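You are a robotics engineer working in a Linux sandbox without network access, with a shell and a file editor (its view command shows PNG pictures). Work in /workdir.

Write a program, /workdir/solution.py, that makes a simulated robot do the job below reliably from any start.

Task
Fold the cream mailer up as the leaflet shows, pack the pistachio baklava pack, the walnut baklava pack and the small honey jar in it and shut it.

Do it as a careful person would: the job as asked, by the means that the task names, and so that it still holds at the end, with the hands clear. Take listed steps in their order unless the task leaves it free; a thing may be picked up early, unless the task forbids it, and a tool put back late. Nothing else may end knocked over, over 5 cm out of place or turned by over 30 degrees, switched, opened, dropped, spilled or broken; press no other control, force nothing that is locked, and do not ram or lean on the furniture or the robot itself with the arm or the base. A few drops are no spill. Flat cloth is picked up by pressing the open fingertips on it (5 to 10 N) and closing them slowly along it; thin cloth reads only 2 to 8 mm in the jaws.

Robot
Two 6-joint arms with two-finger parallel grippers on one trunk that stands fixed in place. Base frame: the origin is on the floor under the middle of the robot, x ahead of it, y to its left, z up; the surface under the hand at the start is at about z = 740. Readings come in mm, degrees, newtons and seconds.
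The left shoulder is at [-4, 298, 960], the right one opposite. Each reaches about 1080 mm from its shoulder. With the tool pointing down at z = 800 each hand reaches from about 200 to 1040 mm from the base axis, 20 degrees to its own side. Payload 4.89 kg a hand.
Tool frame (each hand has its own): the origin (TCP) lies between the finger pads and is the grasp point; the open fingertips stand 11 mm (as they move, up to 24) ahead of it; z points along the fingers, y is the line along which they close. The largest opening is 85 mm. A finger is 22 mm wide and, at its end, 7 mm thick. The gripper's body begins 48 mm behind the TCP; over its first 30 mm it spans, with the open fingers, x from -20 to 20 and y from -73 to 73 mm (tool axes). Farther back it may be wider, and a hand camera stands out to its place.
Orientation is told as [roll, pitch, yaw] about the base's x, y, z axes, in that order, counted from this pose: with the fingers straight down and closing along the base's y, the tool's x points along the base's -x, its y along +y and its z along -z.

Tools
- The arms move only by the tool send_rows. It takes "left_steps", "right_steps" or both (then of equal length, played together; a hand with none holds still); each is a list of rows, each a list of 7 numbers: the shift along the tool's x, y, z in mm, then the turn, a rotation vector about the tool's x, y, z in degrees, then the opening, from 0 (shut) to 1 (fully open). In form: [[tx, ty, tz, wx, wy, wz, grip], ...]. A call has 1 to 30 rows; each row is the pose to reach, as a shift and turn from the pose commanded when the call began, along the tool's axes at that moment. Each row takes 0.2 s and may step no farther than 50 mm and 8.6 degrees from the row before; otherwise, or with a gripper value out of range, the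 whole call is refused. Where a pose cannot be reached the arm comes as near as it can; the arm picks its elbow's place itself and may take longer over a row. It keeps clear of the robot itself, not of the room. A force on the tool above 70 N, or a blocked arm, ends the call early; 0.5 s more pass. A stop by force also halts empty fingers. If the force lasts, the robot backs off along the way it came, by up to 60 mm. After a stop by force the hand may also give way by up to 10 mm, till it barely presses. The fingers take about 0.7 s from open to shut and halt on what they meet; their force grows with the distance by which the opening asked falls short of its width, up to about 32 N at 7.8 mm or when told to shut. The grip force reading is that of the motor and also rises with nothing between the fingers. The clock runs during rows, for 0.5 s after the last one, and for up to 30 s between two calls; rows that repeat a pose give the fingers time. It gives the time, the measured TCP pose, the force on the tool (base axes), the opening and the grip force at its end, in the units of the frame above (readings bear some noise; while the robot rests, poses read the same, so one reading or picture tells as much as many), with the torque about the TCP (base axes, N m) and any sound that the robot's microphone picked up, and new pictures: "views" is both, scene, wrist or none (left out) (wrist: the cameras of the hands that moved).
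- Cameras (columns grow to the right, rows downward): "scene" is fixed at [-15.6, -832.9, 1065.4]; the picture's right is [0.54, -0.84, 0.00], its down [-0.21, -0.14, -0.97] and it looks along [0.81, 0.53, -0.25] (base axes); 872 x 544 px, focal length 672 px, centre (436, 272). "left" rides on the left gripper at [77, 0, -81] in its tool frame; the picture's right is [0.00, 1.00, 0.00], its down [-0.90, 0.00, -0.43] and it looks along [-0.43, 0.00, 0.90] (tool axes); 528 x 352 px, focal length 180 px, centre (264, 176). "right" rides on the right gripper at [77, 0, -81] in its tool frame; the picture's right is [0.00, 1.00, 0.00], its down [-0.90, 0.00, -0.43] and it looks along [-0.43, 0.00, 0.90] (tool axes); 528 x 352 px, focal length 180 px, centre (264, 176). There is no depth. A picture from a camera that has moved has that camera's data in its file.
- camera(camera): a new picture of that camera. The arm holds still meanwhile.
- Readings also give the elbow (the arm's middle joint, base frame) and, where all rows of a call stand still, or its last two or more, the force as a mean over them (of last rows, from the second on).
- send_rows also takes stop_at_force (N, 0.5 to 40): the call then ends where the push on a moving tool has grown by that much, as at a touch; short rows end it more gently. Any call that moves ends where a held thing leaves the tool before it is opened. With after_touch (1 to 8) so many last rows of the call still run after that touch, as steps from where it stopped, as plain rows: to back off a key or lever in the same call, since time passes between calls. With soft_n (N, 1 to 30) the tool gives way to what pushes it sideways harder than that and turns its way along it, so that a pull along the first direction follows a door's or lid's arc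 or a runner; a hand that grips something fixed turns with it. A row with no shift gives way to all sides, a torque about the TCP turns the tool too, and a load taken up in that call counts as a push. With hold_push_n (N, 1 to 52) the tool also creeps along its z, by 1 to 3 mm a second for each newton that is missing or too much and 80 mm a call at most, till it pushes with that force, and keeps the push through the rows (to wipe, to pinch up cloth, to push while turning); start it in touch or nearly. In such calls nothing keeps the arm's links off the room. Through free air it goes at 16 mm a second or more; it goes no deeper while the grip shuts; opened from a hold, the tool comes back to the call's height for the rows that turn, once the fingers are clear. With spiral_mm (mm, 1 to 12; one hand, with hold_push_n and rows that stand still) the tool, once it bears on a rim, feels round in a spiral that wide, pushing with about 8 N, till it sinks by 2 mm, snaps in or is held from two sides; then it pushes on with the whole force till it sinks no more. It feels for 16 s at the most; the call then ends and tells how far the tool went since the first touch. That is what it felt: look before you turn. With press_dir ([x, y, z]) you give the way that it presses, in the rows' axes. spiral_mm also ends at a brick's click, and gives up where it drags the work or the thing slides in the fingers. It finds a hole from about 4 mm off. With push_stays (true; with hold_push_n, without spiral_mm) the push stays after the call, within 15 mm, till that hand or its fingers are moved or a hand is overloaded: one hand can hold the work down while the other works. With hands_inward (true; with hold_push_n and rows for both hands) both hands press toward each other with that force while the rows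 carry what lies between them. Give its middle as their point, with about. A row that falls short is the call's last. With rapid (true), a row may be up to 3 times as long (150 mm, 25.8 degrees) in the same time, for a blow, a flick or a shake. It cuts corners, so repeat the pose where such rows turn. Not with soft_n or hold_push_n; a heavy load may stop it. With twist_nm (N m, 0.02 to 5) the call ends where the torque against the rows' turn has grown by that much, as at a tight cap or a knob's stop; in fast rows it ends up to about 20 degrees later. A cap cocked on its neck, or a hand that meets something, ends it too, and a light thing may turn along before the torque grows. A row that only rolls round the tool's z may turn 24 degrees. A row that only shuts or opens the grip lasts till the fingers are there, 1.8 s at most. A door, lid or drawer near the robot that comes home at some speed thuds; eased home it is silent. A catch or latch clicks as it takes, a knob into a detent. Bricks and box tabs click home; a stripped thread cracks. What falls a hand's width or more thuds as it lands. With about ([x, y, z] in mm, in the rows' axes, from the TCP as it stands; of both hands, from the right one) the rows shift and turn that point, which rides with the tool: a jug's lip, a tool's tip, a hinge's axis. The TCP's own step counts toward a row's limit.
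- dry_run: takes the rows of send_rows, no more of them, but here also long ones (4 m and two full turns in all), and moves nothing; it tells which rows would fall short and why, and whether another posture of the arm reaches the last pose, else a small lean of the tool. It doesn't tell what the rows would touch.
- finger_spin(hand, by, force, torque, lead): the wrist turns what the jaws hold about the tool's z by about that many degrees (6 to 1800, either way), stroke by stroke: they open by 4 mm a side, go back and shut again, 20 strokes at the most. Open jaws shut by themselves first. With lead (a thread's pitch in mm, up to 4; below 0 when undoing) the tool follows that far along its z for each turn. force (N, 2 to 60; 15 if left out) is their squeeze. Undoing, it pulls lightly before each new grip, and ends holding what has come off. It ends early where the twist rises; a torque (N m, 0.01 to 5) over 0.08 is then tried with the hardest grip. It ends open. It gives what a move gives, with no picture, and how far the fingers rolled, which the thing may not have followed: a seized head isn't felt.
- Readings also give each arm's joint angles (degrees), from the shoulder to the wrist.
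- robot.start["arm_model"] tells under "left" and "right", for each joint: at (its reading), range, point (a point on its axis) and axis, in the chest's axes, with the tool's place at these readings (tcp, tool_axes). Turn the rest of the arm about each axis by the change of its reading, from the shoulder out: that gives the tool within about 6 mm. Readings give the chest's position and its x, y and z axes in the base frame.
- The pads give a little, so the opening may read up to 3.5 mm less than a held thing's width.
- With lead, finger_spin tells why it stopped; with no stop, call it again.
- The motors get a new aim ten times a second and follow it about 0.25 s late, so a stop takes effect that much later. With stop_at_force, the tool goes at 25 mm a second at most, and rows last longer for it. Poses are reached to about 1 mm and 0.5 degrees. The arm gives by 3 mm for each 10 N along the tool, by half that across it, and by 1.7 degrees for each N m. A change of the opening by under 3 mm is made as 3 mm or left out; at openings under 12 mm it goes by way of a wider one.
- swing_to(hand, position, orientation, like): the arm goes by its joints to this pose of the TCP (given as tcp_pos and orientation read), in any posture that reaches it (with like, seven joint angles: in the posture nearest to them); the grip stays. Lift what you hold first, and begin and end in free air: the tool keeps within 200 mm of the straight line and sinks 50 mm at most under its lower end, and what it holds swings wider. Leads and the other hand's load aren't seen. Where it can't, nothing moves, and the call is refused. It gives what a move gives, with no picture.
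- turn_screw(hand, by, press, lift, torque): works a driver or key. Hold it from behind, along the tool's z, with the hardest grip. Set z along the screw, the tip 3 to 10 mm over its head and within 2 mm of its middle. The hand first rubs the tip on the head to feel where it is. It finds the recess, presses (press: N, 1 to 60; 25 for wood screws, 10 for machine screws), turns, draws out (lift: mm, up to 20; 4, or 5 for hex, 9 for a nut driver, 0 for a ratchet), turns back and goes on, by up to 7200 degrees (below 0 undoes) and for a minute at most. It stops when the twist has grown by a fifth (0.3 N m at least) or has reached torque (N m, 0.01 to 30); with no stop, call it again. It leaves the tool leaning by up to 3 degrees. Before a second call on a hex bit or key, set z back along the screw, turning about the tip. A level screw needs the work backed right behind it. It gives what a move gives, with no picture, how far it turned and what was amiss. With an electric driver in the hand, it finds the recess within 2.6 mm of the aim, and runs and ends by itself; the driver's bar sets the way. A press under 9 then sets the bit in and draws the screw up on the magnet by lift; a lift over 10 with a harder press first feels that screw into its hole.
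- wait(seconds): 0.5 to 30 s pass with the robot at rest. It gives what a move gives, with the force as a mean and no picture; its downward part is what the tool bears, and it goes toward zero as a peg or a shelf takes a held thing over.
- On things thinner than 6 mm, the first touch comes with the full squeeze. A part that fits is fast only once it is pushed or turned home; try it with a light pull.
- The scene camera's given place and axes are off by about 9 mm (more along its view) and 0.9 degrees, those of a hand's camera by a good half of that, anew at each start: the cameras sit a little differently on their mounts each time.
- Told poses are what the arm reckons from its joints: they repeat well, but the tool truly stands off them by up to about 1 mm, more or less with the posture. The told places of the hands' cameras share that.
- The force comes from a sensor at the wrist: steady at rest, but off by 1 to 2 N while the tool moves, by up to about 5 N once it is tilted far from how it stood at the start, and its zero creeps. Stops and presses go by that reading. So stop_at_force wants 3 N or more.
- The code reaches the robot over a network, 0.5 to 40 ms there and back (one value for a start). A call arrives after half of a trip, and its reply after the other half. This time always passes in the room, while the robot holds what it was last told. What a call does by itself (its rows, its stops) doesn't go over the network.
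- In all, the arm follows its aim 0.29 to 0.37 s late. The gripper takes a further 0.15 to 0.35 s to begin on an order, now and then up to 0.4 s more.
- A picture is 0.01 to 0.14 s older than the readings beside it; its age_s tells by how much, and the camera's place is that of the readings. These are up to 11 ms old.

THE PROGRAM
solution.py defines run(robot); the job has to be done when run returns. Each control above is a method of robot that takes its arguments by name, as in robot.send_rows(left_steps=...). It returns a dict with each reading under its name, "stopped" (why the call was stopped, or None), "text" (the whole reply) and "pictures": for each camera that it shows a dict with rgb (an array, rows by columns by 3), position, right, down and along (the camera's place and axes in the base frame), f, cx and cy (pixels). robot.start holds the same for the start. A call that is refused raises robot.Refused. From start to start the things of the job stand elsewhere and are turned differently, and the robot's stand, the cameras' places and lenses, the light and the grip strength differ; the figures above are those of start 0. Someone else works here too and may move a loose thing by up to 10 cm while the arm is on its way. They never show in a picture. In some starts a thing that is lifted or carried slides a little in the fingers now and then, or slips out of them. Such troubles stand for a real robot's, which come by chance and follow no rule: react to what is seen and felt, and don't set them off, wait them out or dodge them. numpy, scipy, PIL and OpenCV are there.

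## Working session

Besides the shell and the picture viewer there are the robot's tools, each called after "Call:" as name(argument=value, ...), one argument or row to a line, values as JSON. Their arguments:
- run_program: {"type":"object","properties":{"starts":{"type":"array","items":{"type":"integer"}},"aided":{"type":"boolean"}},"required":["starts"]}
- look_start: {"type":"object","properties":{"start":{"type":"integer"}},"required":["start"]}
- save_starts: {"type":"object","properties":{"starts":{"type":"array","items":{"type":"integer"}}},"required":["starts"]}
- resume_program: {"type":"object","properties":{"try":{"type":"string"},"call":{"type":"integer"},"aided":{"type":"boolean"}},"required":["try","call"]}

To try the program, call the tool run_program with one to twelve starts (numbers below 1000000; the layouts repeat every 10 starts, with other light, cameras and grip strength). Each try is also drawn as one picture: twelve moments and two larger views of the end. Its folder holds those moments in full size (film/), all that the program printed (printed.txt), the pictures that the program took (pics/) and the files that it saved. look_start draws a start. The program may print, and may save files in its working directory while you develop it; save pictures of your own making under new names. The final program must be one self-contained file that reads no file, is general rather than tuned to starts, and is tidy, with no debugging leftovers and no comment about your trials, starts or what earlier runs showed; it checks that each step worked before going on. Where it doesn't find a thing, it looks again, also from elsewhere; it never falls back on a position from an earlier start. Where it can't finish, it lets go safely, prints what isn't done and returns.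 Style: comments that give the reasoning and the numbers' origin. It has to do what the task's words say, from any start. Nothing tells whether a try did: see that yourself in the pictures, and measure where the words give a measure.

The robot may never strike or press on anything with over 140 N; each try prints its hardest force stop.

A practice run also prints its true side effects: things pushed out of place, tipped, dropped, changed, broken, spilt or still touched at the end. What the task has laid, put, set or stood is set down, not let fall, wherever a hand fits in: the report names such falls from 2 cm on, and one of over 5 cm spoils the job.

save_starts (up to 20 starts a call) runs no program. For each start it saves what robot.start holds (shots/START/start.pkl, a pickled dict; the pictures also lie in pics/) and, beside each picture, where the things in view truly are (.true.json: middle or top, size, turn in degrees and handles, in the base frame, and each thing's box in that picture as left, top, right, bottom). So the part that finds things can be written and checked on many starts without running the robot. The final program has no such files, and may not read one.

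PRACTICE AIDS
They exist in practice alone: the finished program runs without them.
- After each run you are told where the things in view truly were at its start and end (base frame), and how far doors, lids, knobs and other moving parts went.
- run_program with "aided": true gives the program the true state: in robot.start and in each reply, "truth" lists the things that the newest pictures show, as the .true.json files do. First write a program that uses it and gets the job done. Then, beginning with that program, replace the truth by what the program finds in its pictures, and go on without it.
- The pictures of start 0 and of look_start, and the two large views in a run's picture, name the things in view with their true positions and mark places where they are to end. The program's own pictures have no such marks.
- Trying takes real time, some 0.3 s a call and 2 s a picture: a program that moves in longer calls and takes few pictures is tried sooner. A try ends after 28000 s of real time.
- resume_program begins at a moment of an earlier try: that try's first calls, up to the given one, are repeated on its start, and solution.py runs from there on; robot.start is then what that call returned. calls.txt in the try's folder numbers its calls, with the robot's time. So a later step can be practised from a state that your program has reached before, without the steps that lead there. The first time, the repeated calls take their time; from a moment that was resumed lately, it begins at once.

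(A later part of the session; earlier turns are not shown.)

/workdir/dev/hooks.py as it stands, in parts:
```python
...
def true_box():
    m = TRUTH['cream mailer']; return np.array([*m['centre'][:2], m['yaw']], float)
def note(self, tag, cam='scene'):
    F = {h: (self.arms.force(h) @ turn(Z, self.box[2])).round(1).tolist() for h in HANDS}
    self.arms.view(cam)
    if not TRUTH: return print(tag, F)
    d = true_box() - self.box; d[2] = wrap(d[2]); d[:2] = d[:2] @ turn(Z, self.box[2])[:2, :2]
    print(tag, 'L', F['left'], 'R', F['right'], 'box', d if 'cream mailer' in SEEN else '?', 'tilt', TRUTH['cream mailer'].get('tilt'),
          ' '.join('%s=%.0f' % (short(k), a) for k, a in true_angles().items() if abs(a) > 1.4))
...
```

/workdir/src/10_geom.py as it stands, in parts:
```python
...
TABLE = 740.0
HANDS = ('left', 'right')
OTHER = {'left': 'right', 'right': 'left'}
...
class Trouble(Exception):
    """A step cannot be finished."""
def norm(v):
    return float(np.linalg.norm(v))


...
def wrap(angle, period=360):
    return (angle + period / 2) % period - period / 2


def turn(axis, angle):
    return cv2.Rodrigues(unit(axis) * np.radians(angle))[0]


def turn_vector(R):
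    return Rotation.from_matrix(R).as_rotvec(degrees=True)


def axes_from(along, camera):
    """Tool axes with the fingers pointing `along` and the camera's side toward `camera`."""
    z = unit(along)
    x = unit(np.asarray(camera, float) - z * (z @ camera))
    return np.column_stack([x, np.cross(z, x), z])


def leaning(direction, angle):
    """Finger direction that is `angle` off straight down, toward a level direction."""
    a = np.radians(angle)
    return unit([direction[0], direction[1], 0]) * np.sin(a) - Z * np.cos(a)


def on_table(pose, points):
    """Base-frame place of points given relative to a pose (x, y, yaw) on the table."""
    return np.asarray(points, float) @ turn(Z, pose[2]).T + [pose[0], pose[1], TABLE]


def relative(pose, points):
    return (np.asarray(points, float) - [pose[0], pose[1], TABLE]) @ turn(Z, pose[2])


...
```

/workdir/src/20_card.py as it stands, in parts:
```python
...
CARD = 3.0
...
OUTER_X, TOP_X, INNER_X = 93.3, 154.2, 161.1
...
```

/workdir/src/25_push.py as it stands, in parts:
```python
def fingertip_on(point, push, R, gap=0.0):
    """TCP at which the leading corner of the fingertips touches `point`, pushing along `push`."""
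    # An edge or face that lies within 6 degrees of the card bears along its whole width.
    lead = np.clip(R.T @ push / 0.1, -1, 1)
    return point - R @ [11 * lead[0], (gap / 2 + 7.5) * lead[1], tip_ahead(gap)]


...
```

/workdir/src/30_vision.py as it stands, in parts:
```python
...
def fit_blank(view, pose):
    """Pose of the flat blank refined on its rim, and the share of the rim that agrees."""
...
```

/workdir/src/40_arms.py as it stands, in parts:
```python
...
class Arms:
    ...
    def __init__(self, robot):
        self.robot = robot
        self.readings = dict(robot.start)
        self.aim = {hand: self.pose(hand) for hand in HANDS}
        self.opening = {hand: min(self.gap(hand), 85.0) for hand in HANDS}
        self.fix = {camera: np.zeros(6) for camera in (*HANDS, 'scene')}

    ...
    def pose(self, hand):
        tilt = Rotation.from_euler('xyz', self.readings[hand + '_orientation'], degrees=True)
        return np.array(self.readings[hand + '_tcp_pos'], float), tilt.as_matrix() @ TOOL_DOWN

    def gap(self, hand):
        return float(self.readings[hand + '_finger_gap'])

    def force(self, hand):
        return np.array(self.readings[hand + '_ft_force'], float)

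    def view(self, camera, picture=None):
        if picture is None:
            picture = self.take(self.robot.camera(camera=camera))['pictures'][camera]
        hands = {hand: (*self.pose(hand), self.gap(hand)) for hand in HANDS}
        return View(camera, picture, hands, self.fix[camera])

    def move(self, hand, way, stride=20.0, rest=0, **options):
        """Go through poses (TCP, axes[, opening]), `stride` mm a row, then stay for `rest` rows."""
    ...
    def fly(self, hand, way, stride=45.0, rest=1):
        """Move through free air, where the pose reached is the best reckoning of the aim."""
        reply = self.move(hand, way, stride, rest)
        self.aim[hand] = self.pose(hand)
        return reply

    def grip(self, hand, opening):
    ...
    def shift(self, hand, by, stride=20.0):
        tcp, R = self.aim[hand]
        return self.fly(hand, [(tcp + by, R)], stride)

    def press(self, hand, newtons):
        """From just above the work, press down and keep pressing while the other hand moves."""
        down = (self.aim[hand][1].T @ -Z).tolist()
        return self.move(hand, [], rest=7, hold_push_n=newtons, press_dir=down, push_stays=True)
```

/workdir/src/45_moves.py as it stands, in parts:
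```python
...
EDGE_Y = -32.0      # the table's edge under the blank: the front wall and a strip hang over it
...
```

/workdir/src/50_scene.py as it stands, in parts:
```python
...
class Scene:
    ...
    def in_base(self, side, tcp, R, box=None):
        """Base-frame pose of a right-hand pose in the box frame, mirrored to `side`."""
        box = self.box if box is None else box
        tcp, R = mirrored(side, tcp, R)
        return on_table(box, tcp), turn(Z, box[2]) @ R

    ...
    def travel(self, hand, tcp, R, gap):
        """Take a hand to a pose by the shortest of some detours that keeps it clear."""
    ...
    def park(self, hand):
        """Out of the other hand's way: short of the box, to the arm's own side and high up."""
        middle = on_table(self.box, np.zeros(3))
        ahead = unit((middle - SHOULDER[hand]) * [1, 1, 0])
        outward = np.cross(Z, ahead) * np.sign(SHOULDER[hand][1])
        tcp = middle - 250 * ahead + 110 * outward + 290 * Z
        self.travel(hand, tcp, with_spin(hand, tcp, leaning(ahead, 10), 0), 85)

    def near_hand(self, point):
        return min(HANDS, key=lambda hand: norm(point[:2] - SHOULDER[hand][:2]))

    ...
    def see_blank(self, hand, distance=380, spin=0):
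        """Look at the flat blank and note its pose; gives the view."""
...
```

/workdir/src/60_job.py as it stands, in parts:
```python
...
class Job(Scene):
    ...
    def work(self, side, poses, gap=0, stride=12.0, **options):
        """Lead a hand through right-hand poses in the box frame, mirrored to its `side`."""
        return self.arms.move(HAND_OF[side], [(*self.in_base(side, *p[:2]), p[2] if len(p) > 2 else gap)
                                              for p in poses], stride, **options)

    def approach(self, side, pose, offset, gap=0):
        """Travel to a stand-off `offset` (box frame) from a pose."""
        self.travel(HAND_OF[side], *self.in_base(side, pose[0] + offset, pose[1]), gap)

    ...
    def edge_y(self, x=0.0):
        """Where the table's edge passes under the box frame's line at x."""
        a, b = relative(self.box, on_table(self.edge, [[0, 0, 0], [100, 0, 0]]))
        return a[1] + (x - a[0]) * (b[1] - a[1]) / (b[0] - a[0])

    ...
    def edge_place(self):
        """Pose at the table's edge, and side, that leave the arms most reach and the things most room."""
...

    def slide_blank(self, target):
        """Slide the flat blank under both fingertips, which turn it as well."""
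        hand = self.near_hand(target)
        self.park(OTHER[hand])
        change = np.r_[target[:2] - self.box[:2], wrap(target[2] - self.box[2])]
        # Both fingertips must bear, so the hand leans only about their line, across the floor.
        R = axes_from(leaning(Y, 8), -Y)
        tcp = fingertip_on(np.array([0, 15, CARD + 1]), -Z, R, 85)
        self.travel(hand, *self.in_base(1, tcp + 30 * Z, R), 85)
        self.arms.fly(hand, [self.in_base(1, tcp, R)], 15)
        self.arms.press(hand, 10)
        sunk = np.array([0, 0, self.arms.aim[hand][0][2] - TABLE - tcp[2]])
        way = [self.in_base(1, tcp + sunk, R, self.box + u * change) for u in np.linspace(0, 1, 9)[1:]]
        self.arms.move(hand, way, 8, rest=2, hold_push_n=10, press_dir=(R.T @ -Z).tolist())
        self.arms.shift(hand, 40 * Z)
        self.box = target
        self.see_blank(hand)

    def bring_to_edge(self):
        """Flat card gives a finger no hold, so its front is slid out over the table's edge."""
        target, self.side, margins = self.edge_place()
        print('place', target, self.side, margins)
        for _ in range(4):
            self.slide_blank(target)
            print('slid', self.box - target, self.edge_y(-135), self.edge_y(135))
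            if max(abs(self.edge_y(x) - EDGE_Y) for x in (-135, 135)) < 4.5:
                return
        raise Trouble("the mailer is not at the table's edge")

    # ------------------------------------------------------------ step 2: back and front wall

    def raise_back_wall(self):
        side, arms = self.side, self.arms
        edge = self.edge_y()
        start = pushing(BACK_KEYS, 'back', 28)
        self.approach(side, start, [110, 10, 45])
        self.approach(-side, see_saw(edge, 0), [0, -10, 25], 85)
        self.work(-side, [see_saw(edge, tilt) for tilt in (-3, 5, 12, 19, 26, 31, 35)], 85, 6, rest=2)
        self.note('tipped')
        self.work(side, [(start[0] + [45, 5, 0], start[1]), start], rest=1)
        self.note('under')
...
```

```bash
cd /workdir; cat src/30_vision.py src/35_items.py
```

```text
# ---------------------------------------------------------------- pictures

class View:
    """A picture, with its camera moved by `fix` (3 shifts, 3 turns, in the camera's axes).

    `hands` holds each hand's (TCP, axes, opening), so that what they hide is known.
    """

    def __init__(self, camera, picture, hands, fix=np.zeros(6)):
        self.picture = dict(picture)
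        if camera in hands:     # tied to the TCP reading, so that eye and hand share their error
            self.picture['position'] = hands[camera][0] + hands[camera][1] @ CAMERA_MOUNT
        self.rgb = np.asarray(picture['rgb'], np.float32)
        self.light = cv2.GaussianBlur(self.rgb[..., 0], (0, 0), 0.6)   # cream is brightest in red
        self.focus = picture['f']
        self.centre = np.array([picture['cx'], picture['cy']]) - 0.5
        self.correct(fix)
        hidden = np.zeros(self.light.shape, np.uint8)
        for hand, (tcp, R, gap) in hands.items():
            for middle, axes, half in gripper_parts(gap):
                corners = tcp + (middle + (BOX_CORNERS * half) @ axes.T) @ R.T
                if ((corners - self.eye) @ self.axes[2]).min() > 5:
                    pixels = self.project(corners).clip(-9999, 9999).astype(np.int32)
                    cv2.fillConvexPoly(hidden, cv2.convexHull(pixels), 1)
        hidden[[0, -1]] = hidden[:, [0, -1]] = 1
        self.room = cv2.distanceTransform(1 - hidden, cv2.DIST_L2, 3)

    def correct(self, fix):
        told = np.array([self.picture[k] for k in ('right', 'down', 'along')], float)
        self.eye = np.asarray(self.picture['position'], float) + fix[:3] @ told
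        self.axes = cv2.Rodrigues(np.radians(fix[3:]))[0].T @ told

    def project(self, points):
        q = (points - self.eye) @ self.axes.T
        return q[..., :2] / np.maximum(q[..., 2:], 1.0) * self.focus + self.centre

    def ground(self, pixels, height):
        """Where the rays through pixels meet the level `height` over the table."""
        flat = (np.asarray(pixels, float) - self.centre) / self.focus
        rays = flat @ self.axes[:2] + self.axes[2]
        return self.eye + rays * (TABLE + height - self.eye[2]) / np.minimum(rays[..., 2:], -1e-3)

    def shows(self, pixels, margin=7):
        """Which pixels lie `margin` inside the picture and as far from any hand."""
        rows, columns = self.room.shape
        at = np.round(np.clip(pixels, 0, [columns - 1, rows - 1])).astype(int)
        return self.room[at[..., 1], at[..., 0]] > margin

    def sample(self, image, pixels):
        at = np.clip(pixels, -9, 9999).astype(np.float32)
        return cv2.remap(image, at, None, cv2.INTER_LINEAR, borderMode=cv2.BORDER_REPLICATE)

    def edges(self, points, normals, reach):
        """For rim points, the steepest drop of light within `reach` pixels along the normal.

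        Gives the pixels of the drops, the picture's normals there and which were found.
        """
        pixels = self.project(points)
        tangent = self.project(points + np.cross(Z, normals)) - pixels
        across = tangent[:, ::-1] * [1, -1] / (np.linalg.norm(tangent, axis=1, keepdims=True) + 1e-9)
        across *= np.sign(((self.project(points + normals) - pixels) * across).sum(1))[:, None]
        steps = np.arange(-reach - 1, reach + 1.01, 0.25)
        light = self.sample(self.light, pixels[:, None] + across[:, None] * steps[:, None])
        drop = light[:, :-6] - light[:, 6:]
        best = drop.argmax(1)
        each = np.arange(len(best))
        found = (best > 0) & (best < drop.shape[1] - 1) & self.shows(pixels)
        found &= drop[each, best] > 0.08 * light[each, best] + 3
        best = best.clip(1, drop.shape[1] - 2)
        a, b, c = (drop[each, best + k] for k in (-1, 0, 1))
        offset = steps[best + 3] + 0.125 * (a - c) / np.minimum(a - 2 * b + c, -1e-6)
        return pixels + across * offset.clip(-reach, reach)[:, None], across, found


def robust_step(misfit, x, scale, prior):
    """One Gauss-Newton step on misfit(x) in pixels; misfits beyond `scale` count less and less."""
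    def stacked(v):
        return np.concatenate([misfit(v), prior(v)])

    now = stacked(x)
    slope = np.array([(stacked(x + e * 1e-3) - now) / 1e-3 for e in np.eye(len(x))]).T
    weight = np.ones(len(now))
    n = len(now) - len(prior(x))
    weight[:n] = 1 / np.sqrt(1 + (now[:n] / scale) ** 2)
    return x - np.linalg.lstsq(slope * weight[:, None], now * weight, rcond=None)[0]


CELL = 6.0      # mm a cell in the maps from above


def slope_map(view):
    """Grid over the work area, and at each cell the direction in which the light rises."""
    grid = np.stack(np.meshgrid(np.arange(250, 1350, CELL), np.arange(-900, 900, CELL)), -1)
    pixels = view.project(np.dstack([grid, np.full(grid.shape[:2], TABLE)]))
    light = cv2.GaussianBlur(np.log(view.sample(view.light, pixels) + 20), (0, 0), 1.0)
    slope = np.dstack(np.gradient(light)[::-1])
    seen = cv2.erode(view.shows(pixels).astype(np.uint8), np.ones((5, 5), np.uint8))
    # Capped, so that a faint edge in dim light counts as much as a glaring one.
    return grid, slope / np.hypot(np.linalg.norm(slope, axis=2), 0.04)[..., None] * seen[..., None]


def search_blank(view):
    """Pose at which the flat blank's rim best meets dark-to-light steps, and that match (0..1)."""
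    grid, slope = slope_map(view)
    slope = cv2.GaussianBlur(slope.astype(np.float32), (0, 0), 1.0)
    half = int(300 / CELL)
    best = (-1, None)
    for yaw in range(-180, 180, 3):
        R = turn(Z, yaw)
        cells = np.round((RIM @ R.T)[:, :2] / CELL).astype(int) + half
        stamp = np.zeros((2 * half + 1, 2 * half + 1, 2), np.float32)
        np.add.at(stamp, (cells[:, 1], cells[:, 0]), -(RIM_NORMALS @ R.T)[:, :2] / len(RIM))
        match = sum(cv2.filter2D(slope[..., k], -1, stamp[..., k], borderType=cv2.BORDER_CONSTANT)
                    for k in (0, 1))
        cell = np.unravel_index(match.argmax(), match.shape)
        best = max(best, (match[cell], (*grid[cell], yaw)), key=lambda b: b[0])
    return np.array(best[1]), best[0]


def rim_edges(view, pose, reach):
    return view.edges(on_table(pose, RIM), RIM_NORMALS @ turn(Z, pose[2]).T, reach)


def rim_misfit(view, pose, edges):
    pixels, across, found = edges
    return ((view.project(on_table(pose, RIM[found])) - pixels[found]) * across[found]).sum(1)


def fit_blank(view, pose):
    """Pose of the flat blank refined on its rim, and the share of the rim that agrees."""
    for reach in (10, 8, 6, 4, 3, 2, 2):
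        edges, start = rim_edges(view, pose, reach), pose
        for _ in range(2):
            pose = robust_step(lambda p: rim_misfit(view, p, edges), pose, reach / 3,
                               lambda p: (p - start) / 30)
    return pose, (abs(rim_misfit(view, pose, edges)) < 1.5).sum() / len(RIM)


def calibrate(views, poses):
    """A hand camera's fix and the blank's pose, from several views of the blank lying still.

    `poses` are the views' own fits. Also gives the worst view's median misfit in pixels.
    """
    told_error = np.array([5, 5, 5, 0.5, 0.5, 0.5])      # as stated for the hand cameras
    x = np.r_[poses[0], np.zeros(6)]

    def misfits(v):
        for view in views:
            view.correct(v[3:])
        return [rim_misfit(view, v[:3], e) for view, e in zip(views, edges)]

    for reach in (5, 4, 3, 2, 2, 1.5):
        edges = [rim_edges(view, pose, reach) for view, pose in zip(views, poses)]
        for _ in range(3):
            x = robust_step(lambda v: np.concatenate(misfits(v)), x, reach / 4,
                            lambda v: v[3:] / told_error)
        worst = max(np.median(abs(m)) if len(m) > 60 else 9 for m in misfits(x))
        poses = [x[:3]] * len(views)
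    return x[3:], x[:3], worst


def find_table_edge(views, blank):
    """The table's edge nearest the robot, as a pose on it whose y points onto the table."""
    maps = [slope_map(view) for view in views]
    points = maps[0][0].reshape(-1, 2) - blank[:2]
    slope = sum(m[1] for m in maps).reshape(-1, 2)
    near = np.linalg.norm(points, axis=1) < 500
    points, slope = points[near], slope[near]
    facing = np.degrees(np.arctan2(blank[1], blank[0])) - 90
    best = (-1, None)
    for yaw in facing + np.arange(-75, 75, 1.0):
        inward = turn(Z, yaw)[:2, 1]
        votes, bins = np.histogram(points @ inward, np.arange(-420, 0, CELL), weights=slope @ inward)
        spot = blank[:2] + inward * (bins[votes.argmax()] + CELL / 2)
        best = max(best, (votes.max(), (*spot, yaw)), key=lambda b: b[0])
    edge = np.array(best[1])
    line = np.outer(np.arange(-450, 450, 5.0), X)
    for reach in (8, 5, 3, 2, 2):
        hits = []
        for view in views:
            points = on_table(edge, line)
            pixels, _, found = view.edges(points, np.tile(-turn(Z, edge[2])[:, 1], (len(line), 1)), reach)
            found &= np.all([depth_in(p[3], relative(blank, points)) < -12 for p in PANELS.values()], axis=0)
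            if found.any():
                hits.append(relative(edge, view.ground(pixels[found], 0))[:, :2])
        if sum(map(len, hits)) < 60:
            return None
        hits = np.vstack(hits)
        fit = least_squares(lambda k: k[0] + k[1] * hits[:, 0] - hits[:, 1], [0, 0], loss='cauchy').x
        edge = np.r_[on_table(edge, fit[0] * Y)[:2], edge[2] + np.degrees(np.arctan(fit[1]))]
    return edge


# ---------------------------------------------------------------- the things to pack

def prism(outline, height):
    return np.array([(x, y, z) for x, y in outline for z in (0, height)], float)


CIRCLE = np.array([(np.cos(a), np.sin(a)) for a in np.radians(np.arange(0, 360, 15))])
PACK_SHAPE = prism([(44, 22), (-44, 22), (-44, -22), (44, -22)], 28)
JAR_SHAPE = prism(21 * CIRCLE, 33)
JAR_TOP = np.c_[20 * CIRCLE, np.full(len(CIRCLE), 33)]
PISTACHIO, WALNUT, JAR = 'pistachio baklava pack', 'walnut baklava pack', 'small honey jar'
# name: (shape, hue, hue tolerance, least saturation): green, red and amber
THINGS = {PISTACHIO: (PACK_SHAPE, 110, 40, 0.25), WALNUT: (PACK_SHAPE, 0, 17, 0.38),
          JAR: (JAR_SHAPE, 40, 20, 0.42)}


def colour_mask(view, name):
    """Pixels of a thing's colour, once the grey of the table has taken out the colour cast."""
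    rgb = cv2.GaussianBlur(view.rgb, (0, 0), 0.6)
    top = rgb.max(2)
    pale = (rgb.min(2) > 0.72 * top) & (top > 50) & (top < 235)
    if pale.any():
        grey = np.median(rgb[pale], axis=0)
        rgb = rgb * (grey.mean() / grey)
    hue, saturation, value = cv2.split(cv2.cvtColor(rgb, cv2.COLOR_RGB2HSV))
    _, own_hue, tolerance, least = THINGS[name]
    return (abs(wrap(hue - own_hue)) < tolerance) & (saturation > least) & (saturation * value > 10)


def fit_thing(view, name, blob, level):
    """Pose at which a thing standing at `level` best covers a blob of pixels, and the overlap."""
    zoom = 4                                # drawn finer than the pixels, for a smooth overlap
    corner = blob.min(0) - 25
    size = (blob.max(0) - corner + 26)[::-1] * zoom

    def drawn(pixels):
        canvas = np.zeros(size, np.uint8)
        fine = np.round((pixels - corner + 0.5) * zoom - 0.5).clip(-9999, 9999).astype(np.int32)
        return cv2.fillConvexPoly(canvas, cv2.convexHull(fine), 1)

    if name == JAR:                         # its pale top is left out of blob and model alike
        seen = np.zeros(size // zoom, np.uint8)
        seen[tuple((blob - corner).T[::-1])] = 1
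        seen = cv2.resize(seen, None, fx=zoom, fy=zoom, interpolation=cv2.INTER_NEAREST)
    else:                                   # the hull covers a pack's white lettering
        seen = drawn(np.vstack([blob + 0.25, blob - 0.25]))

    def overlap(pose):
        model = drawn(view.project(on_table(pose, THINGS[name][0] + level * Z)))
        if name == JAR:
            model &= 1 - drawn(view.project(on_table(pose, JAR_TOP + level * Z)))
        return np.count_nonzero(model & seen) / np.count_nonzero(model | seen)

    middle = view.ground(blob.mean(0), level + 15)
    yaws = [0] if name == JAR else range(0, 180, 15)
    pose = max((np.array([*middle[:2], yaw]) for yaw in yaws), key=overlap)
    best = overlap(pose)
    moves = np.vstack([np.eye(3), -np.eye(3)])
    for stride in (6, 3, 1.5, 0.7, 0.3):
        while best > 0.1:
            score, trial = max(((overlap(pose + stride * m), pose + stride * m) for m in moves),
                               key=lambda t: t[0])
            if score <= best:
                break
            best, pose = score, trial
    return pose, best


def find_thing(view, name, edge, level=0.0):
    """Best (pose, overlap) of a thing standing on the table in this view, or None."""
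    rows, columns = np.indices(view.light.shape)
    pixels = np.dstack([columns, rows])
    # The floor is brown like the honey, so what lies before the table's edge is left out.
    mask = colour_mask(view, name) & (relative(edge, view.ground(pixels, level))[..., 1] > 3)
    count, labels = cv2.connectedComponents(cv2.dilate(mask.astype(np.uint8), np.ones((2, 2), np.uint8)))
    sizes = np.bincount(labels[mask], minlength=count)
    fits = []
    for label in np.flatnonzero(sizes > 15):
        blob = pixels[mask & (labels == label)]
        distance = norm(view.ground(blob.mean(0), level) - view.eye)
        span = np.ptp(view.project(view.ground(blob.mean(0), level) + THINGS[name][0]), axis=0).max()
        if distance < 900 and 0.4 < np.ptp(blob, axis=0).max() / span < 1.7 and view.shows(blob, 1).all():
            fits.append(fit_thing(view, name, blob, level))
    good = [f for f in fits if f[1] > (0.55 if name == JAR else 0.78)]
    return max(good, key=lambda f: f[1], default=None)
```

```bash
cd /workdir; cat dev/hooks.py dev/mk.py dev/extra.py dev/load.py dev/opt.py dev/o1.py; ls runs; ls runs/012_start8; cat runs/012_start8/printed.txt | cut -c1-250 | tail -40
```

```text
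# ======== dev hooks
import pickle
np.set_printoptions(precision=1, suppress=True, linewidth=200)
TRUTH = {}; SEEN = set(); KEEP = []
_take = Arms.take
def take(self, reply):
    if reply.get('truth'):
        SEEN.clear()
        for t in reply['truth']: TRUTH[t['name']] = t; SEEN.add(t['name'])
    extra = [l for l in reply.get('text', '').split('\n') if l and not l.startswith(('left', 'right', 't:', 'chest', 'stops so', 'age', 'pict'))]
    if extra and 'push' not in ' '.join(extra)[:60]: print('   !', ' / '.join(extra)[:230])
    return _take(self, reply)
Arms.take = take
def key_of(n):
    w = n[13:].split(); s = {'left': -1, 'right': 1}.get(w[0])
    if s: return {'front ear': 'front ear', 'back ear': 'back ear', 'outer wall': 'outer', 'wall top': 'top', 'inner wall': 'inner', 'lid wing': 'wing'}[' '.join(w[1:])], s
    return w[0]
def short(k): return k if isinstance(k, str) else ''.join(w[0] for w in k[0].split()) + 'LR'[k[1] > 0]
def true_angles(seen=True): return {key_of(n): t['now'] for n, t in TRUTH.items() if 'now' in t and (n in SEEN or not seen)}
def true_box():
    m = TRUTH['cream mailer']; return np.array([*m['centre'][:2], m['yaw']], float)
def note(self, tag, cam='scene'):
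    F = {h: (self.arms.force(h) @ turn(Z, self.box[2])).round(1).tolist() for h in HANDS}
    self.arms.view(cam)
    if not TRUTH: return print(tag, F)
    d = true_box() - self.box; d[2] = wrap(d[2]); d[:2] = d[:2] @ turn(Z, self.box[2])[:2, :2]
    print(tag, 'L', F['left'], 'R', F['right'], 'box', d if 'cream mailer' in SEEN else '?', 'tilt', TRUTH['cream mailer'].get('tilt'),
          ' '.join('%s=%.0f' % (short(k), a) for k, a in true_angles().items() if abs(a) > 1.4))
Job.note = note
def state(job): return repr({'box': job.box.round(2).tolist(), 'angles': job.angles, 'edge': job.edge.round(2).tolist(), 'side': job.side, 'things': {n: p.round(1).tolist() for n, p in job.things.items()}, 'fix': {h: f.round(2).tolist() for h, f in job.arms.fix.items()}, 'opening': {h: float(g) for h, g in job.arms.opening.items()}})
def mark(job, tag):
    job.arms.take(job.arms.robot.wait(seconds=.5)); open('marks.txt', 'a').write('%s|%.1f|%s\n' % (tag, job.arms.readings['t'], state(job)))
def restore(job, S):
    job.box = np.array(S['box']); job.angles = S['angles']; job.edge = np.array(S['edge']); job.side = S['side']
    job.things = {n: np.array(p) for n, p in S['things'].items()}; job.arms.fix = {h: np.array(f) for h, f in S['fix'].items()}; job.arms.opening = S['opening']
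def run(robot):
    job = Job(robot)
    if RESUME: restore(job, RESUME)
    for step in STEPS:
        try: exec(step, globals(), {'j': job})
        except Trouble as e: print('TROUBLE', step, e); break
        mark(job, step)
    if KEEP: pickle.dump(KEEP, open('keep.pkl', 'wb'))
"""mk.py [run:mark] step... -> solution.py (dev build); prints the call to resume from"""
import sys,glob,re
a=sys.argv[1:]; S='None'
if re.match(r'\d+_start\d+:',a[0]):
    run,tag=a.pop(0).split(':',1); L=[l.split('|') for l in open(f'/workdir/runs/{run}/marks.txt') if tag in l.split('|')[0]][-1]; S=L[2].strip()
    c=[l.split() for l in open(f'/workdir/runs/{run}/calls.txt') if 'wait' in l]; print('resume',run,'call',min(c,key=lambda w:abs(float(w[1])-float(L[1])))[0])
src=''.join(open(f).read() for f in sorted(glob.glob('/workdir/src/*.py')))
out=src+open('/workdir/dev/hooks.py').read()+open('/workdir/dev/extra.py').read()+'\nRESUME = %s\nSTEPS = %r\n'%(S.replace('np.float64',''),[s if '(' in s else 'j.%s()'%s for s in a])
compile(out,'solution.py','exec'); open('/workdir/solution.py','w').write(out)

import glob,pickle,json,sys,time
exec(''.join(open(f).read() for f in sorted(glob.glob('/workdir/src/*.py'))))
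np.set_printoptions(precision=1,suppress=True,linewidth=170)
def shot(s):
    th={}
    for f in glob.glob(f'/workdir/shots/{s}/pics/*.true.json'):
        for t in json.load(open(f))['things']: th[t['name']]=t
    return pickle.load(open(f'/workdir/shots/{s}/start.pkl','rb')),th
def tp(t): return np.array([*t['centre'][:2],t['yaw']])
def dp(a,b): d=np.array(a,float)-b; d[2]=wrap(d[2]); return d
def hands_of(st): return {h:(np.array(st[h+'_tcp_pos']),Rotation.from_euler('xyz',st[h+'_orientation'],degrees=True).as_matrix()@TOOL_DOWN,st[h+'_finger_gap']) for h in HANDS}
exec(open('/workdir/dev/load.py').read())
def _pts(c):
    e=along_outline(c,4)[0]; lo,hi=c.min(0),c.max(0)
    g=np.stack(np.meshgrid(np.arange(lo[0]+4,hi[0],8),np.arange(lo[1]+4,hi[1],8)),-1).reshape(-1,2)
    p=np.vstack([c,e,g[depth_in(c,g)>2]]); return np.c_[p,np.full(len(p),1.5)]
PP={n:_pts(p[3]) for n,p in PANELS.items()}
_cc={}
def cloud(ang,skip=()):
    k=(tuple(sorted((str(a),round(b,1)) for a,b in ang.items())),str(skip))
    if k not in _cc:
        F=placed(ang); N=[n for n in PP if n not in skip]
        _cc[k]=np.vstack([PP[n]@F[n][0].T+F[n][1] for n in N]),[n for n in N for _ in PP[n]]
    return _cc[k]
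_gc={}
def parts(gap):
    k=round(gap)
    if k not in _gc:
        P=gripper_parts(k); _gc[k]=tuple(np.array([p[i] for p in P]) for i in range(3))+(np.array([m+(BOX_CORNERS*h)@a.T for m,a,h in P]),)
    return _gc[k]
PN=['pad','back','link','coupler','inner','driver']*2+['palm','palm2','wrist','plug','bracket','camera']
def sdf(P,tcp,R,gap):
    m,a,h,_=parts(gap); L=(P-tcp)@R
    q=abs((L[None]-m[:,None])@a)-h[:,None]
    return np.linalg.norm(np.maximum(q,0),axis=2)+np.minimum(q.max(2),0)      # parts x points
def hand_points(tcp,R,gap):
    m,a,h,c=parts(gap); c=np.concatenate([c,(c+c[:,[1,0,3,2,5,4,7,6]])/2,(c*3+c[:,[1,0,3,2,5,4,7,6]])/4],1); return c.reshape(-1,3)@R.T+tcp
# stands: box pose in the base frame
CFG={'A':[(640,-290,-135),(690,-240,-135),(690,130,-90),(630,200,-90)],
     'B':[(690,-310,-108),(730,-260,-108),(750,150,-82),(700,150,-82)]}
def arm_terms(hand,cfg,tcp,R):
    M=turn(Z,cfg[2]); p=on_table(cfg,tcp); Rw=M@R; z=Rw[:,2]
    w=p-242*z-SHOULDER[hand]; sw=np.arctan2(w[1],w[0])-np.arcsin(WRIST_SIDE[hand]/max(140,norm(w[:2])))
    sing=np.degrees(np.arccos(abs(z@[-np.sin(sw),np.cos(sw),0])))
    link=wrist_link(hand,p,z)[0]
    return stretch(hand,p,Rw),spin_of(hand,p,Rw),sing,min(w[2],(w-100*link)[2])+220
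def terms(st,cfgs,sides,show=False):
    """st: dict ang,tcp,R,gap,contact(list),other(tcp,R,gap),edge,skip,extra"""
    P,names=cloud(st['ang'],st.get('skip',()))
    if 'tilt' in st: P=(P-[0,st['edge'],0])@turn(X,st['tilt']).T+[0,st['edge'],0]
    if 'extra' in st: P=np.vstack([P,st['extra']]); names=names+['extra']*len(st['extra'])
    tcp,R,gap=st['tcp'],st['R'],st.get('gap',0)
    near=np.flatnonzero(np.linalg.norm(P-(tcp-70*R[:,2]),axis=1)<150); P=P[near]
    r=[0.]*18; txt=''
    if len(P):
        d=sdf(P,tcp,R,gap)-1.5; req=np.full(len(P),float(st.get('want',9)))
        for c in st.get('contact',[]): req=np.minimum(req,.16*(np.linalg.norm(P-c,axis=1)-20))
        v=req-d; v[:,req<0]=-9; r=list(np.maximum(v.max(1),0)); i,j=np.unravel_index(v.argmax(),v.shape)
        txt='%s/%s %.0f(%.0f)'%(PN[i],names[near[j]],d[i,j],req[j])
    c=parts(gap)[3]@R.T+tcp; E=st.get('edge',-999); dz=c[...,2]; dy=E-c[...,1]
    t=np.where((dz>0)&(dy>0),np.hypot(dz,dy),np.maximum(dz,dy)).min(1); want=np.array([st.get('low',4),st.get('low',4),8,10,10,10]*2+[12]*6)
    r+=list(np.maximum(want-t,0)); txt+=' | table %s %.0f'%(PN[(want-t).argmax()],t[(want-t).argmax()])
    if 'slope' in st: r.append(max(R[2,2]+np.sin(np.radians(st['slope'])),0)*200)
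    if 'other' in st:
        o=sdf(hand_points(*st['other']),tcp,R,gap).min(); o=min(o,sdf(hand_points(tcp,R,gap),*st['other']).min()); r.append(max(25-o,0)*.5); txt+=' | other %.0f'%o
    A=np.array([arm_terms(HAND_OF[s*st.get('hand',1)],c,*mirrored(s,tcp,R)) for s in sides for c in cfgs])
    r+=list(np.maximum(A[:,0]-780,0)*.15)+list(np.maximum(abs(A[:,1])-150,0)*.3)+list(np.maximum(25-A[:,2],0)*.4)+list(np.maximum(85-A[:,3],0)*.15)
    txt+=' | reach %d spin %d..%d sing %d low %d'%(A[:,0].max(),A[:,1].min(),A[:,1].max(),A[:,2].min(),A[:,3].min())
    return txt if show else r
def tune(keys,step,ats,cfg,sides=(1,),free=None,smooth=.04,iters=25,lock=()):
    """keys: rows (at, values..., along, camera); free: {column:(lo,hi)}"""
    keys=np.array(keys,float); R0=[axes_from(k[-6:-3],k[-3:]) for k in keys]; n=len(keys); free=free or {}; cols=list(free)
    def build(x):
        K=keys.copy(); x=x.reshape(n,-1)
        for i in range(n):
            if i not in lock:
                R=R0[i]@cv2.Rodrigues(np.radians(x[i,:3]))[0]; K[i,-6:-3]=R[:,2]; K[i,-3:]=R[:,0]; K[i,cols]+=x[i,3:]
        return K
    memo={}
    def res(x):
        K=build(x); r=[]
        for a in ats:
            i=min(max(np.searchsorted(K[:,0],a)-1,0),n-2); k=(a,K[i:i+2].tobytes())
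            if k not in memo: memo[k]=terms(step(K,a),CFG[cfg],sides)
            r+=memo[k]
        Rs=[axes_from(k[-6:-3],k[-3:]) for k in K]
        for a,b in zip(Rs,Rs[1:]): r+=list(turn_vector(a.T@b)*smooth)
        for c in cols: r+=list(np.maximum(free[c][0]-K[:,c],0)*2+np.maximum(K[:,c]-free[c][1],0)*2)
        return np.r_[r,x*.008]
    x=np.zeros(n*(3+len(cols))); r=res(x); lam=.05
    for it in range(iters):
        h=.5 if it<iters-8 else .15
        J=np.array([(res(x+e*h)-res(x-e*h))/(2*h) for e in np.eye(len(x))]).T; memo.clear()
        for _ in range(8):
            d=np.linalg.solve(J.T@J+lam*np.eye(len(x)),-J.T@r); r2=res(x+d)
            if r2@r2<r@r: break
            lam*=4
        if r2@r2>=r@r*.998: break
        x,r=x+d,r2; lam/=5
    K=build(x); K[:,-6:]=K[:,-6:].round(2); K[:,:-6]=K[:,:-6].round(0); print('cost %.1f'%(r@r)); report(K,step,ats,cfg,sides); return K
def report(K,step,ats,cfg,sides=(1,),every=2):
    for k in K: print('    ('+', '.join('%g'%v for v in k)+'),')
    for a in list(ats)[::-1][::every][::-1]: print('%4d'%a,terms(step(K,a),CFG[cfg],sides,True))
def at_panel(ang,name,x,y,z=0):
    F,t=placed(ang)[name]; return F@[x,y,z]+t,F[:,2]
def ears(wall):   # ears levered back by an overbent wall
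    return float(np.interp(wall,[134,141.5,150,156],[0,-14,-38,-45]))
exec(open('/workdir/dev/opt.py').read())
RH=axes_from(leaning(Y,77),-Z); HOLD=(fingertip_on(np.array([0,-16,3.]),-Z,RH,85),RH,85)
def step(K,a):
    (x,y),R=between(K,a); ang={'back':a,('back ear',1):ears(a),('back ear',-1):ears(a),('wing',1):np.interp(a,[40,55,75],[24,16,0])}
    c,n=at_panel(ang,'back',x,y); return dict(ang=ang,tcp=fingertip_on(c,n,R),R=R,contact=[c],other=HOLD,edge=-30,slope=28)
K=[(35,74,135,-.8,-.35,-.48,0,-.57,.82),(60,74,112,-.76,-.42,-.5,0,-.87,.5),(90,65,106,-.8,-.25,-.55,0,-1,0),(120,55,106,-.65,-.25,-.7,.5,-.8,-.3),(150,45,106,-.5,-.1,-.85,.8,-.3,-.5)]
tune(K,step,range(35,151,5),'A',free={1:(40,74)})
for a in (0,120,150):
    print(a,terms(dict(ang={'back':a},tcp=HOLD[0],R=RH,gap=85,edge=-30,hand=-1,contact=[np.array([46,-10,3]),np.array([-46,-10,3])]),CFG['A'],(1,),True))
002_start8
003_start8
004_start8
005_start8
006_start8
007_start8
008_start8
009_start2
009_start5
009_start8
010_start8
011_start8
012_start8
calls.txt
film
film.png
marks.txt
pics
printed.txt
solution.py
   ! taken
   ! taken
   ! taken
   ! taken
   ! taken
   ! taken
[ 699.6 -321.7 -126. ] [ 621.2 -244.  -135.1] {'pistachio baklava pack': array([936.4, -86.1,  84.8]), 'walnut baklava pack': array([ 980.2, -277. ,  169.5]), 'small honey jar': array([ 620.5, -642.6,    0. ])}
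place [ 630.1 -280.3 -135.1] 1 [81.4 35.6 46.9]
   ! taken
slid [ 7.  -0.3  4.1] -27.633613289651137 -46.91411230260209
   ! taken
slid [3.7 0.7 3.4] -26.17486890617139 -42.129688901957564
   ! taken
slid [2.2 0.2 3.3] -25.703431133133346 -41.11694419535875
   ! taken
slid [ 1.3 -0.1  3.3] -25.30999718924354 -40.77461708359636
TROUBLE j.bring_to_edge() the mailer is not at the table's edge
```

View /workdir/start0/pics/000_scene.png

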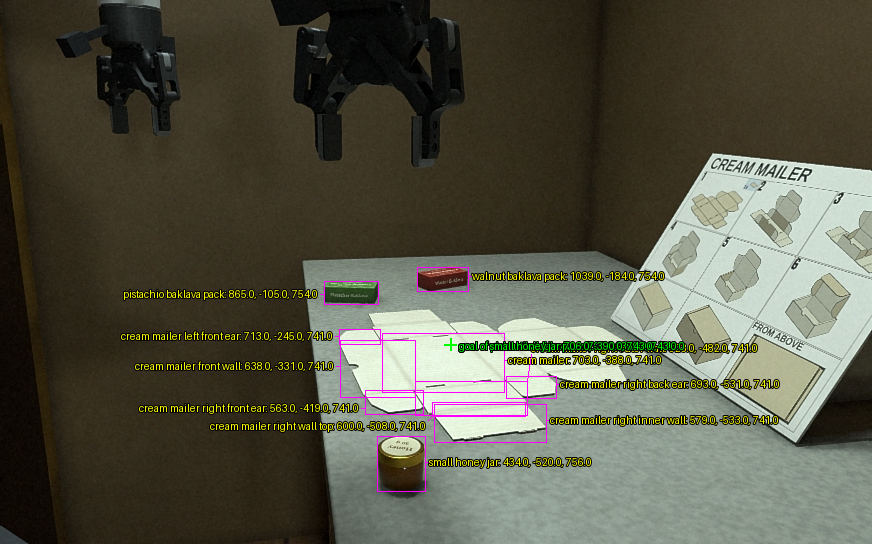

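```bash
cd /workdir; python3 - <<'E'
import re
s=open('dev/hooks.py').read()
s=s.replace("'stops so', 'age', 'pict'))]","'stops so', 'age', 'pict', 'taken'))]")
open('dev/hooks.py','w').write(s)
E
cat > dev/extra.py <<'E'
def mom(j,hand): return (np.array(j.arms.readings[hand+'_moment'])@turn(Z,j.box[2])*1000).round(0)
def twist(j, spot, Rb, gap, N, moves):
    hand='right'; j.park('left'); j.note('before'); j.box=true_box()
    tcp = fingertip_on(np.array([*spot, CARD + 1]), -Z, Rb, gap)
    j.travel(hand, *j.in_base(1, tcp + 30 * Z, Rb), gap)
    j.arms.fly(hand, [j.in_base(1, tcp, Rb)], 15)
    j.arms.press(hand, N)
    print('pressed', j.arms.force(hand), mom(j,hand))
    sunk = np.array([0, 0, j.arms.aim[hand][0][2] - TABLE - tcp[2]])
    for ch in moves:
        change=np.r_[turn(Z,j.box[2])[:2,:2]@ch[:2],ch[2]]
        way = [j.in_base(1, tcp + sunk, Rb, j.box + u * change) for u in np.linspace(0, 1, 9)[1:]]
        j.arms.move(hand, way, 8, rest=2, hold_push_n=N, press_dir=(Rb.T @ -Z).tolist(), push_stays=True)
        j.box=j.box+change
        print('  mom',mom(j,hand),'gap',j.arms.gap(hand), 'hand off', j.arms.pose(hand)[0]-way[-1][0], turn_vector(j.arms.pose(hand)[1]@way[-1][1].T)); j.note('moved %s'%(ch,))
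    j.arms.shift(hand, 40 * Z); j.note('lifted'); j.box=true_box()
RF=axes_from(leaning(Y, 8), -Y); RS=axes_from(leaning(-X, 8), X)
E
python3 dev/mk.py 012_start8:survey "twist(j,(0,15),RF,85,25,[(0,-20,-6),(0,20,6),(0,0,-6)])" "twist(j,(124,0),RS,85,12,[(0,0,6),(0,0,-6),(0,-30,-3)])" "twist(j,(0,15),RF,85,5,[(0,20,6),(0,-20,-6)])"; cat runs/012_start8/marks.txt | cut -c1-100
```

```text
resume 012_start8 call 15
j.survey()|27.1|{'box': [699.61, -321.66, -125.96], 'angles': {}, 'edge': [621.16, -244.05, -135.09]
print(j.box,j.edge,j.things)|28.1|{'box': [699.61, -321.66, -125.96], 'angles': {}, 'edge': [621.16,
```

Call:
resume_program(
  try="012_start8",
  call=15,
  aided=true,
)

```text
start 8: the program ran to its end; ended at 79 s after 40 calls; force stops 0; side effects: none; picture: runs/013_start8/film.png
truly, at the start (base frame, mm): cream mailer middle [699.0, -322.0, 741.0], turned -126.0 degrees; pistachio baklava pack middle [934.0, -87.0, 754.0], turned -95.0 degrees; cream mailer inside top [702.0, -324.0, 743.0], turned -126.0 degrees; walnut baklava pack middle [978.0, -278.0, 754.0], turned -11.0 degrees; small honey jar middle [618.0, -639.0, 756.0], turned -164.0 degrees; cream mailer right front ear middle [562.0, -365.0, 741.0], turned to -0.0 degrees (shut 90.0, open 0.0); cream mailer right inner wall middle [587.0, -477.0, 741.0], turned to 0.0 degrees (shut 90.0, open 0.0); cream mailer right wall top middle [607.0, -450.0, 741.0], turned to 0.0 degrees (shut 90.0, open 0.0); cream mailer right outer wall middle [626.0, -422.0, 741.0], turned to -0.0 degrees (shut 90.0, open 0.0); cream mailer left front ear middle [697.0, -178.0, 741.0], turned to -0.0 degrees (shut 90.0, open 0.0); cream mailer front wall middle [629.0, -271.0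, 741.0], turned to 0.0 degrees (shut 90.0, open 0.0); cream mailer right back ear middle [701.0, -465.0, 741.0], turned to 0.0 degrees (shut 90.0, open 0.0); cream mailer left wall top middle [791.0, -194.0, 741.0], turned to 0.0 degrees (shut 90.0, open 0.0); cream mailer left inner wall middle [811.0, -167.0, 741.0], turned to 0.0 degrees (shut 90.0, open 0.0); cream mailer left outer wall middle [772.0, -221.0, 741.0], turned to -0.0 degrees (shut 90.0, open 0.0)
truly, at the end (base frame, mm): cream mailer middle [681.0, -309.0, 741.0], turned -130.0 degrees; pistachio baklava pack middle [934.0, -87.0, 754.0], turned -95.0 degrees; cream mailer inside top [685.0, -311.0, 743.0], turned -130.0 degrees; walnut baklava pack middle [978.0, -278.0, 754.0], turned -11.0 degrees; small honey jar middle [618.0, -639.0, 756.0], turned -164.0 degrees; cream mailer back wall middle [749.0, -364.0, 742.0], turned to 0.0 degrees (shut 90.0, open 0.0); cream mailer front wall middle [615.0, -253.0, 742.0], turned to 0.5 degrees (shut 90.0, open 0.0); cream mailer right outer wall middle [603.0, -404.0, 742.0], turned to 0.0 degrees (shut 90.0, open 0.0); cream mailer left outer wall middle [760.0, -213.0, 742.0], turned to 0.1 degrees (shut 90.0, open 0.0); cream mailer right back ear middle [674.0, -452.0, 742.0], turned to 0.5 degrees (shut 90.0, open 0.0); cream mailer left back ear middle [821.0, -275.0, 742.0], turned to 0.6 degrees (shut 90.0, open 0.0); cream mailer lid middle [815.0, -418.0, 742.0], turned to -0.0 degrees (shut 90.0, open 0.0); cream mailer right front ear middle [542.0, -343.0, 742.0], turned to 0.4 degrees (shut 90.0, open 0.0); cream mailer right wall top middle [581.0, -430.0, 742.0], turned to 0.4 degrees (shut 90.0, open 0.0); cream mailer left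 front ear middle [688.0, -166.0, 742.0], turned to 0.5 degrees (shut 90.0, open 0.0); cream mailer left wall top middle [782.0, -187.0, 742.0], turned to 0.0 degrees (shut 90.0, open 0.0)
truly, parts that move: cream mailer right front ear turns from 90 (shut) to 0 (open) degrees: -0 at the start, -0 to 0.4 on the way, 0.4 at the end; cream mailer right inner wall turns from 90 (shut) to 0 (open) degrees: 0 at the start, 0 to 0 on the way, 0 at the end; cream mailer right wall top turns from 90 (shut) to 0 (open) degrees: 0 at the start, -0.1 to 0.4 on the way, 0.4 at the end; cream mailer right outer wall turns from 90 (shut) to 0 (open) degrees: -0 at the start, -0 to 0.6 on the way, 0 at the end; cream mailer left front ear turns from 90 (shut) to 0 (open) degrees: -0 at the start, -0 to 0.6 on the way, 0.5 at the end; cream mailer front wall turns from 90 (shut) to 0 (open) degrees: 0 at the start, 0 to 0.5 on the way, 0.5 at the end; cream mailer right back ear turns from 90 (shut) to 0 (open) degrees: 0 at the start, 0 to 0.5 on the way, 0.5 at the end; cream mailer left wall top turns from 90 (shut) to 0 (open) degrees: 0 at the start, -0.1 to 0 on the way, 0 at the end
before L [-0.2, 0.4, -0.1] R [0.0, -0.2, 0.0] box [ 0.6 -0.3 -0. ] tilt 0 
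pressed [-6.5 -0.4 23.2] [-233. -206.    0.]
  mom [-170. -274.  220.] gap 87.8 hand off [ 4.  -1.2 -1.8] [-0.  -0.5  0.3]
moved (0, -20, -6) L [0.0, 0.0, 0.0] R [-0.2, 7.9, 25.1] box [-2.2  5.   4. ] tilt 0 
  mom [-266. -144. -160.] gap 87.8 hand off [-5.1  3.7 -2.2] [ 0.3  0.3 -0.7]
moved (0, 20, 6) L [-0.1, 0.1, -0.2] R [0.8, -10.0, 25.7] box [-1.  -6.5  0. ] tilt 0 
  mom [-216.  -60.  460.] gap 87.8 hand off [ 3.1 -1.5 -2.4] [-0.3 -0.3  1.3]
moved (0, 0, -6) L [0.0, 0.1, -0.1] R [1.0, -1.0, 24.7] box [-1.3  0.6  6. ] tilt 0 
   ! stopped in row 3 (right hand): the held thing left the tool; the commanded pose is now the measured one
lifted L [-0.2, 0.4, -0.4] R [0.3, -0.2, -0.4] box [-1.3  0.6  6. ] tilt 0 
before L [-0.2, -0.0, -0.1] R [0.5, -0.1, -0.9] box [0. 0. 0.] tilt 0 
pressed [-2.9  0.8 12.4] [ -76. -117.  -10.]
  mom [-305.  -72. -170.] gap 86.4 hand off [-0.5  0.7 -0.2] [ 0.5  0.4 -0.2]
moved (0, 0, 6) L [-0.3, -0.1, 0.0] R [-1.9, -3.5, 10.6] box [ 0.  0. -1.] tilt 0 
  mom [210. -33. 110.] gap 86.8 hand off [ 2.5 -2.  -0.7] [-0.8 -1.   0.7]
moved (0, 0, -6) L [-0.4, -0.0, -0.1] R [0.8, 4.3, 10.5] box [-0.6  0.8  2. ] tilt 0 
  mom [403. -85.  40.] gap 86.0 hand off [ 0.9 -0.5  0.1] [-0.2 -0.1 -0.1]
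moved (0, -30, -3) L [-0.2, -0.0, -0.2] R [0.6, 4.6, 12.3] box [-2.5  7.3  0. ] tilt 0 
lifted L [-0.0, -0.3, -0.2] R [-0.1, -0.1, -0.8] box [-1.9  6.5  0. ] tilt 0 
before L [0.3, 0.5, -0.2] R [0.3, -0.1, -0.8] box [0. 0. 0.] tilt 0 
pressed [-2.  -0.3  5.1] [ 21.  69. -20.]
  mom [102. -29. -40.] gap 85.7 hand off [-0.5  0.4  0. ] [ 0.1  0.2 -0.5]
moved (0, 20, 6) L [0.1, 0.6, -0.2] R [0.3, -3.2, 5.1] box [-1.6 -4.1 -4. ] tilt 0 
  mom [-65. -78.   0.] gap 85.7 hand off [ 1.5 -0.7  0. ] [-0.2 -0.4  0.1]
moved (0, -20, -6) L [0.4, 0.7, -0.2] R [-0.5, 2.5, 5.8] box [-1.9  1.3 -1. ] tilt 0 
lifted L [0.1, 0.5, -0.2] R [0.4, -0.3, -1.3] box [-1.3  0.5 -1. ] tilt 0
```

```bash
cd /workdir; python3 - <<'E'
s=open('src/60_job.py').read()
a=s.index("    def slide_blank"); b=s.index("    # ------------------------------------------------------------ step 2")
s=s[:a]+'''    def slide_blank(self, target):
        """Slide and turn the flat blank under both fingertips, watching it follow."""
        arms, hand = self.arms, self.near_hand(target)
        side = 1 if hand == 'right' else -1
        self.park(OTHER[hand])
        # On the narrow side panels the table resists a turn less than the fingers' span can
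        # give. Both fingertips must bear, so the hand leans only about their line.
        R = axes_from(leaning(Y, 8), -Y)
        pose = fingertip_on(np.array([TOP_X + 3, 12, CARD + 1]), -Z, R, 85), R
        self.approach(side, pose, 30 * Z, 85)
        self.work(side, [pose], 85, 15)
        arms.press(hand, 12)
        for _ in range(7):
            change = np.r_[target[:2] - self.box[:2], wrap(target[2] - self.box[2])]
            print('  change', change)
            if norm(change[:2]) < 1.5 and abs(change[2]) < 0.6:
                break
            tcp, R = arms.aim[hand]
            grasp = relative(self.box, tcp)
            way = [(on_table(self.box + u * change, grasp), turn(Z, u * change[2]) @ R)
                   for u in np.linspace(0, 1, 5)[1:]]
            arms.move(hand, way, 8, rest=2, hold_push_n=12, press_dir=(R.T @ -Z).tolist(), push_stays=True)
            self.box, agreed = fit_blank(arms.view(hand), target)
            print('  agreed', agreed)
            if agreed < 0.1:
                break
        arms.shift(hand, 40 * Z)
        self.see_blank(hand)

    def bring_to_edge(self):
        """Flat card gives a finger no hold, so its front is slid out over the table's edge."""
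        target, self.side, margins = self.edge_place()
        print('place', target, self.side, margins)
        for _ in range(4):
            self.slide_blank(target)
            print('slid', self.box - target, self.edge_y(-135), self.edge_y(135))
            if max(abs(self.edge_y(x) - EDGE_Y) for x in (-135, 135)) < 4:
                return
        raise Trouble("the mailer is not at the table's edge")

'''+s[b:]
open('src/60_job.py','w').write(s)
s=open('src/40_arms.py').read()
s=s.replace('''        """Move through free air, where the pose reached is the best reckoning of the aim."""
        reply = self.move(hand, way, stride, rest)
''','''        """Move through free air, where the pose reached is the best reckoning of the aim."""
        reply = self.move(hand, way, stride, rest)
        if 'left the tool' in str(reply['stopped']) and not self.holds[hand]:
            reply = self.move(hand, way, stride, rest)      # splayed fingers pass for a hold
''')
s=s.replace('''        self.fix = {camera''','''        self.holds = {hand: False for hand in HANDS}
        self.fix = {camera''')
open('src/40_arms.py','w').write(s)
E
echo > dev/extra.py
python3 dev/mk.py 012_start8:survey bring_to_edge "j.note('edge')" raise_back_wall "j.note('done')"
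```

```text
resume 012_start8 call 15
```

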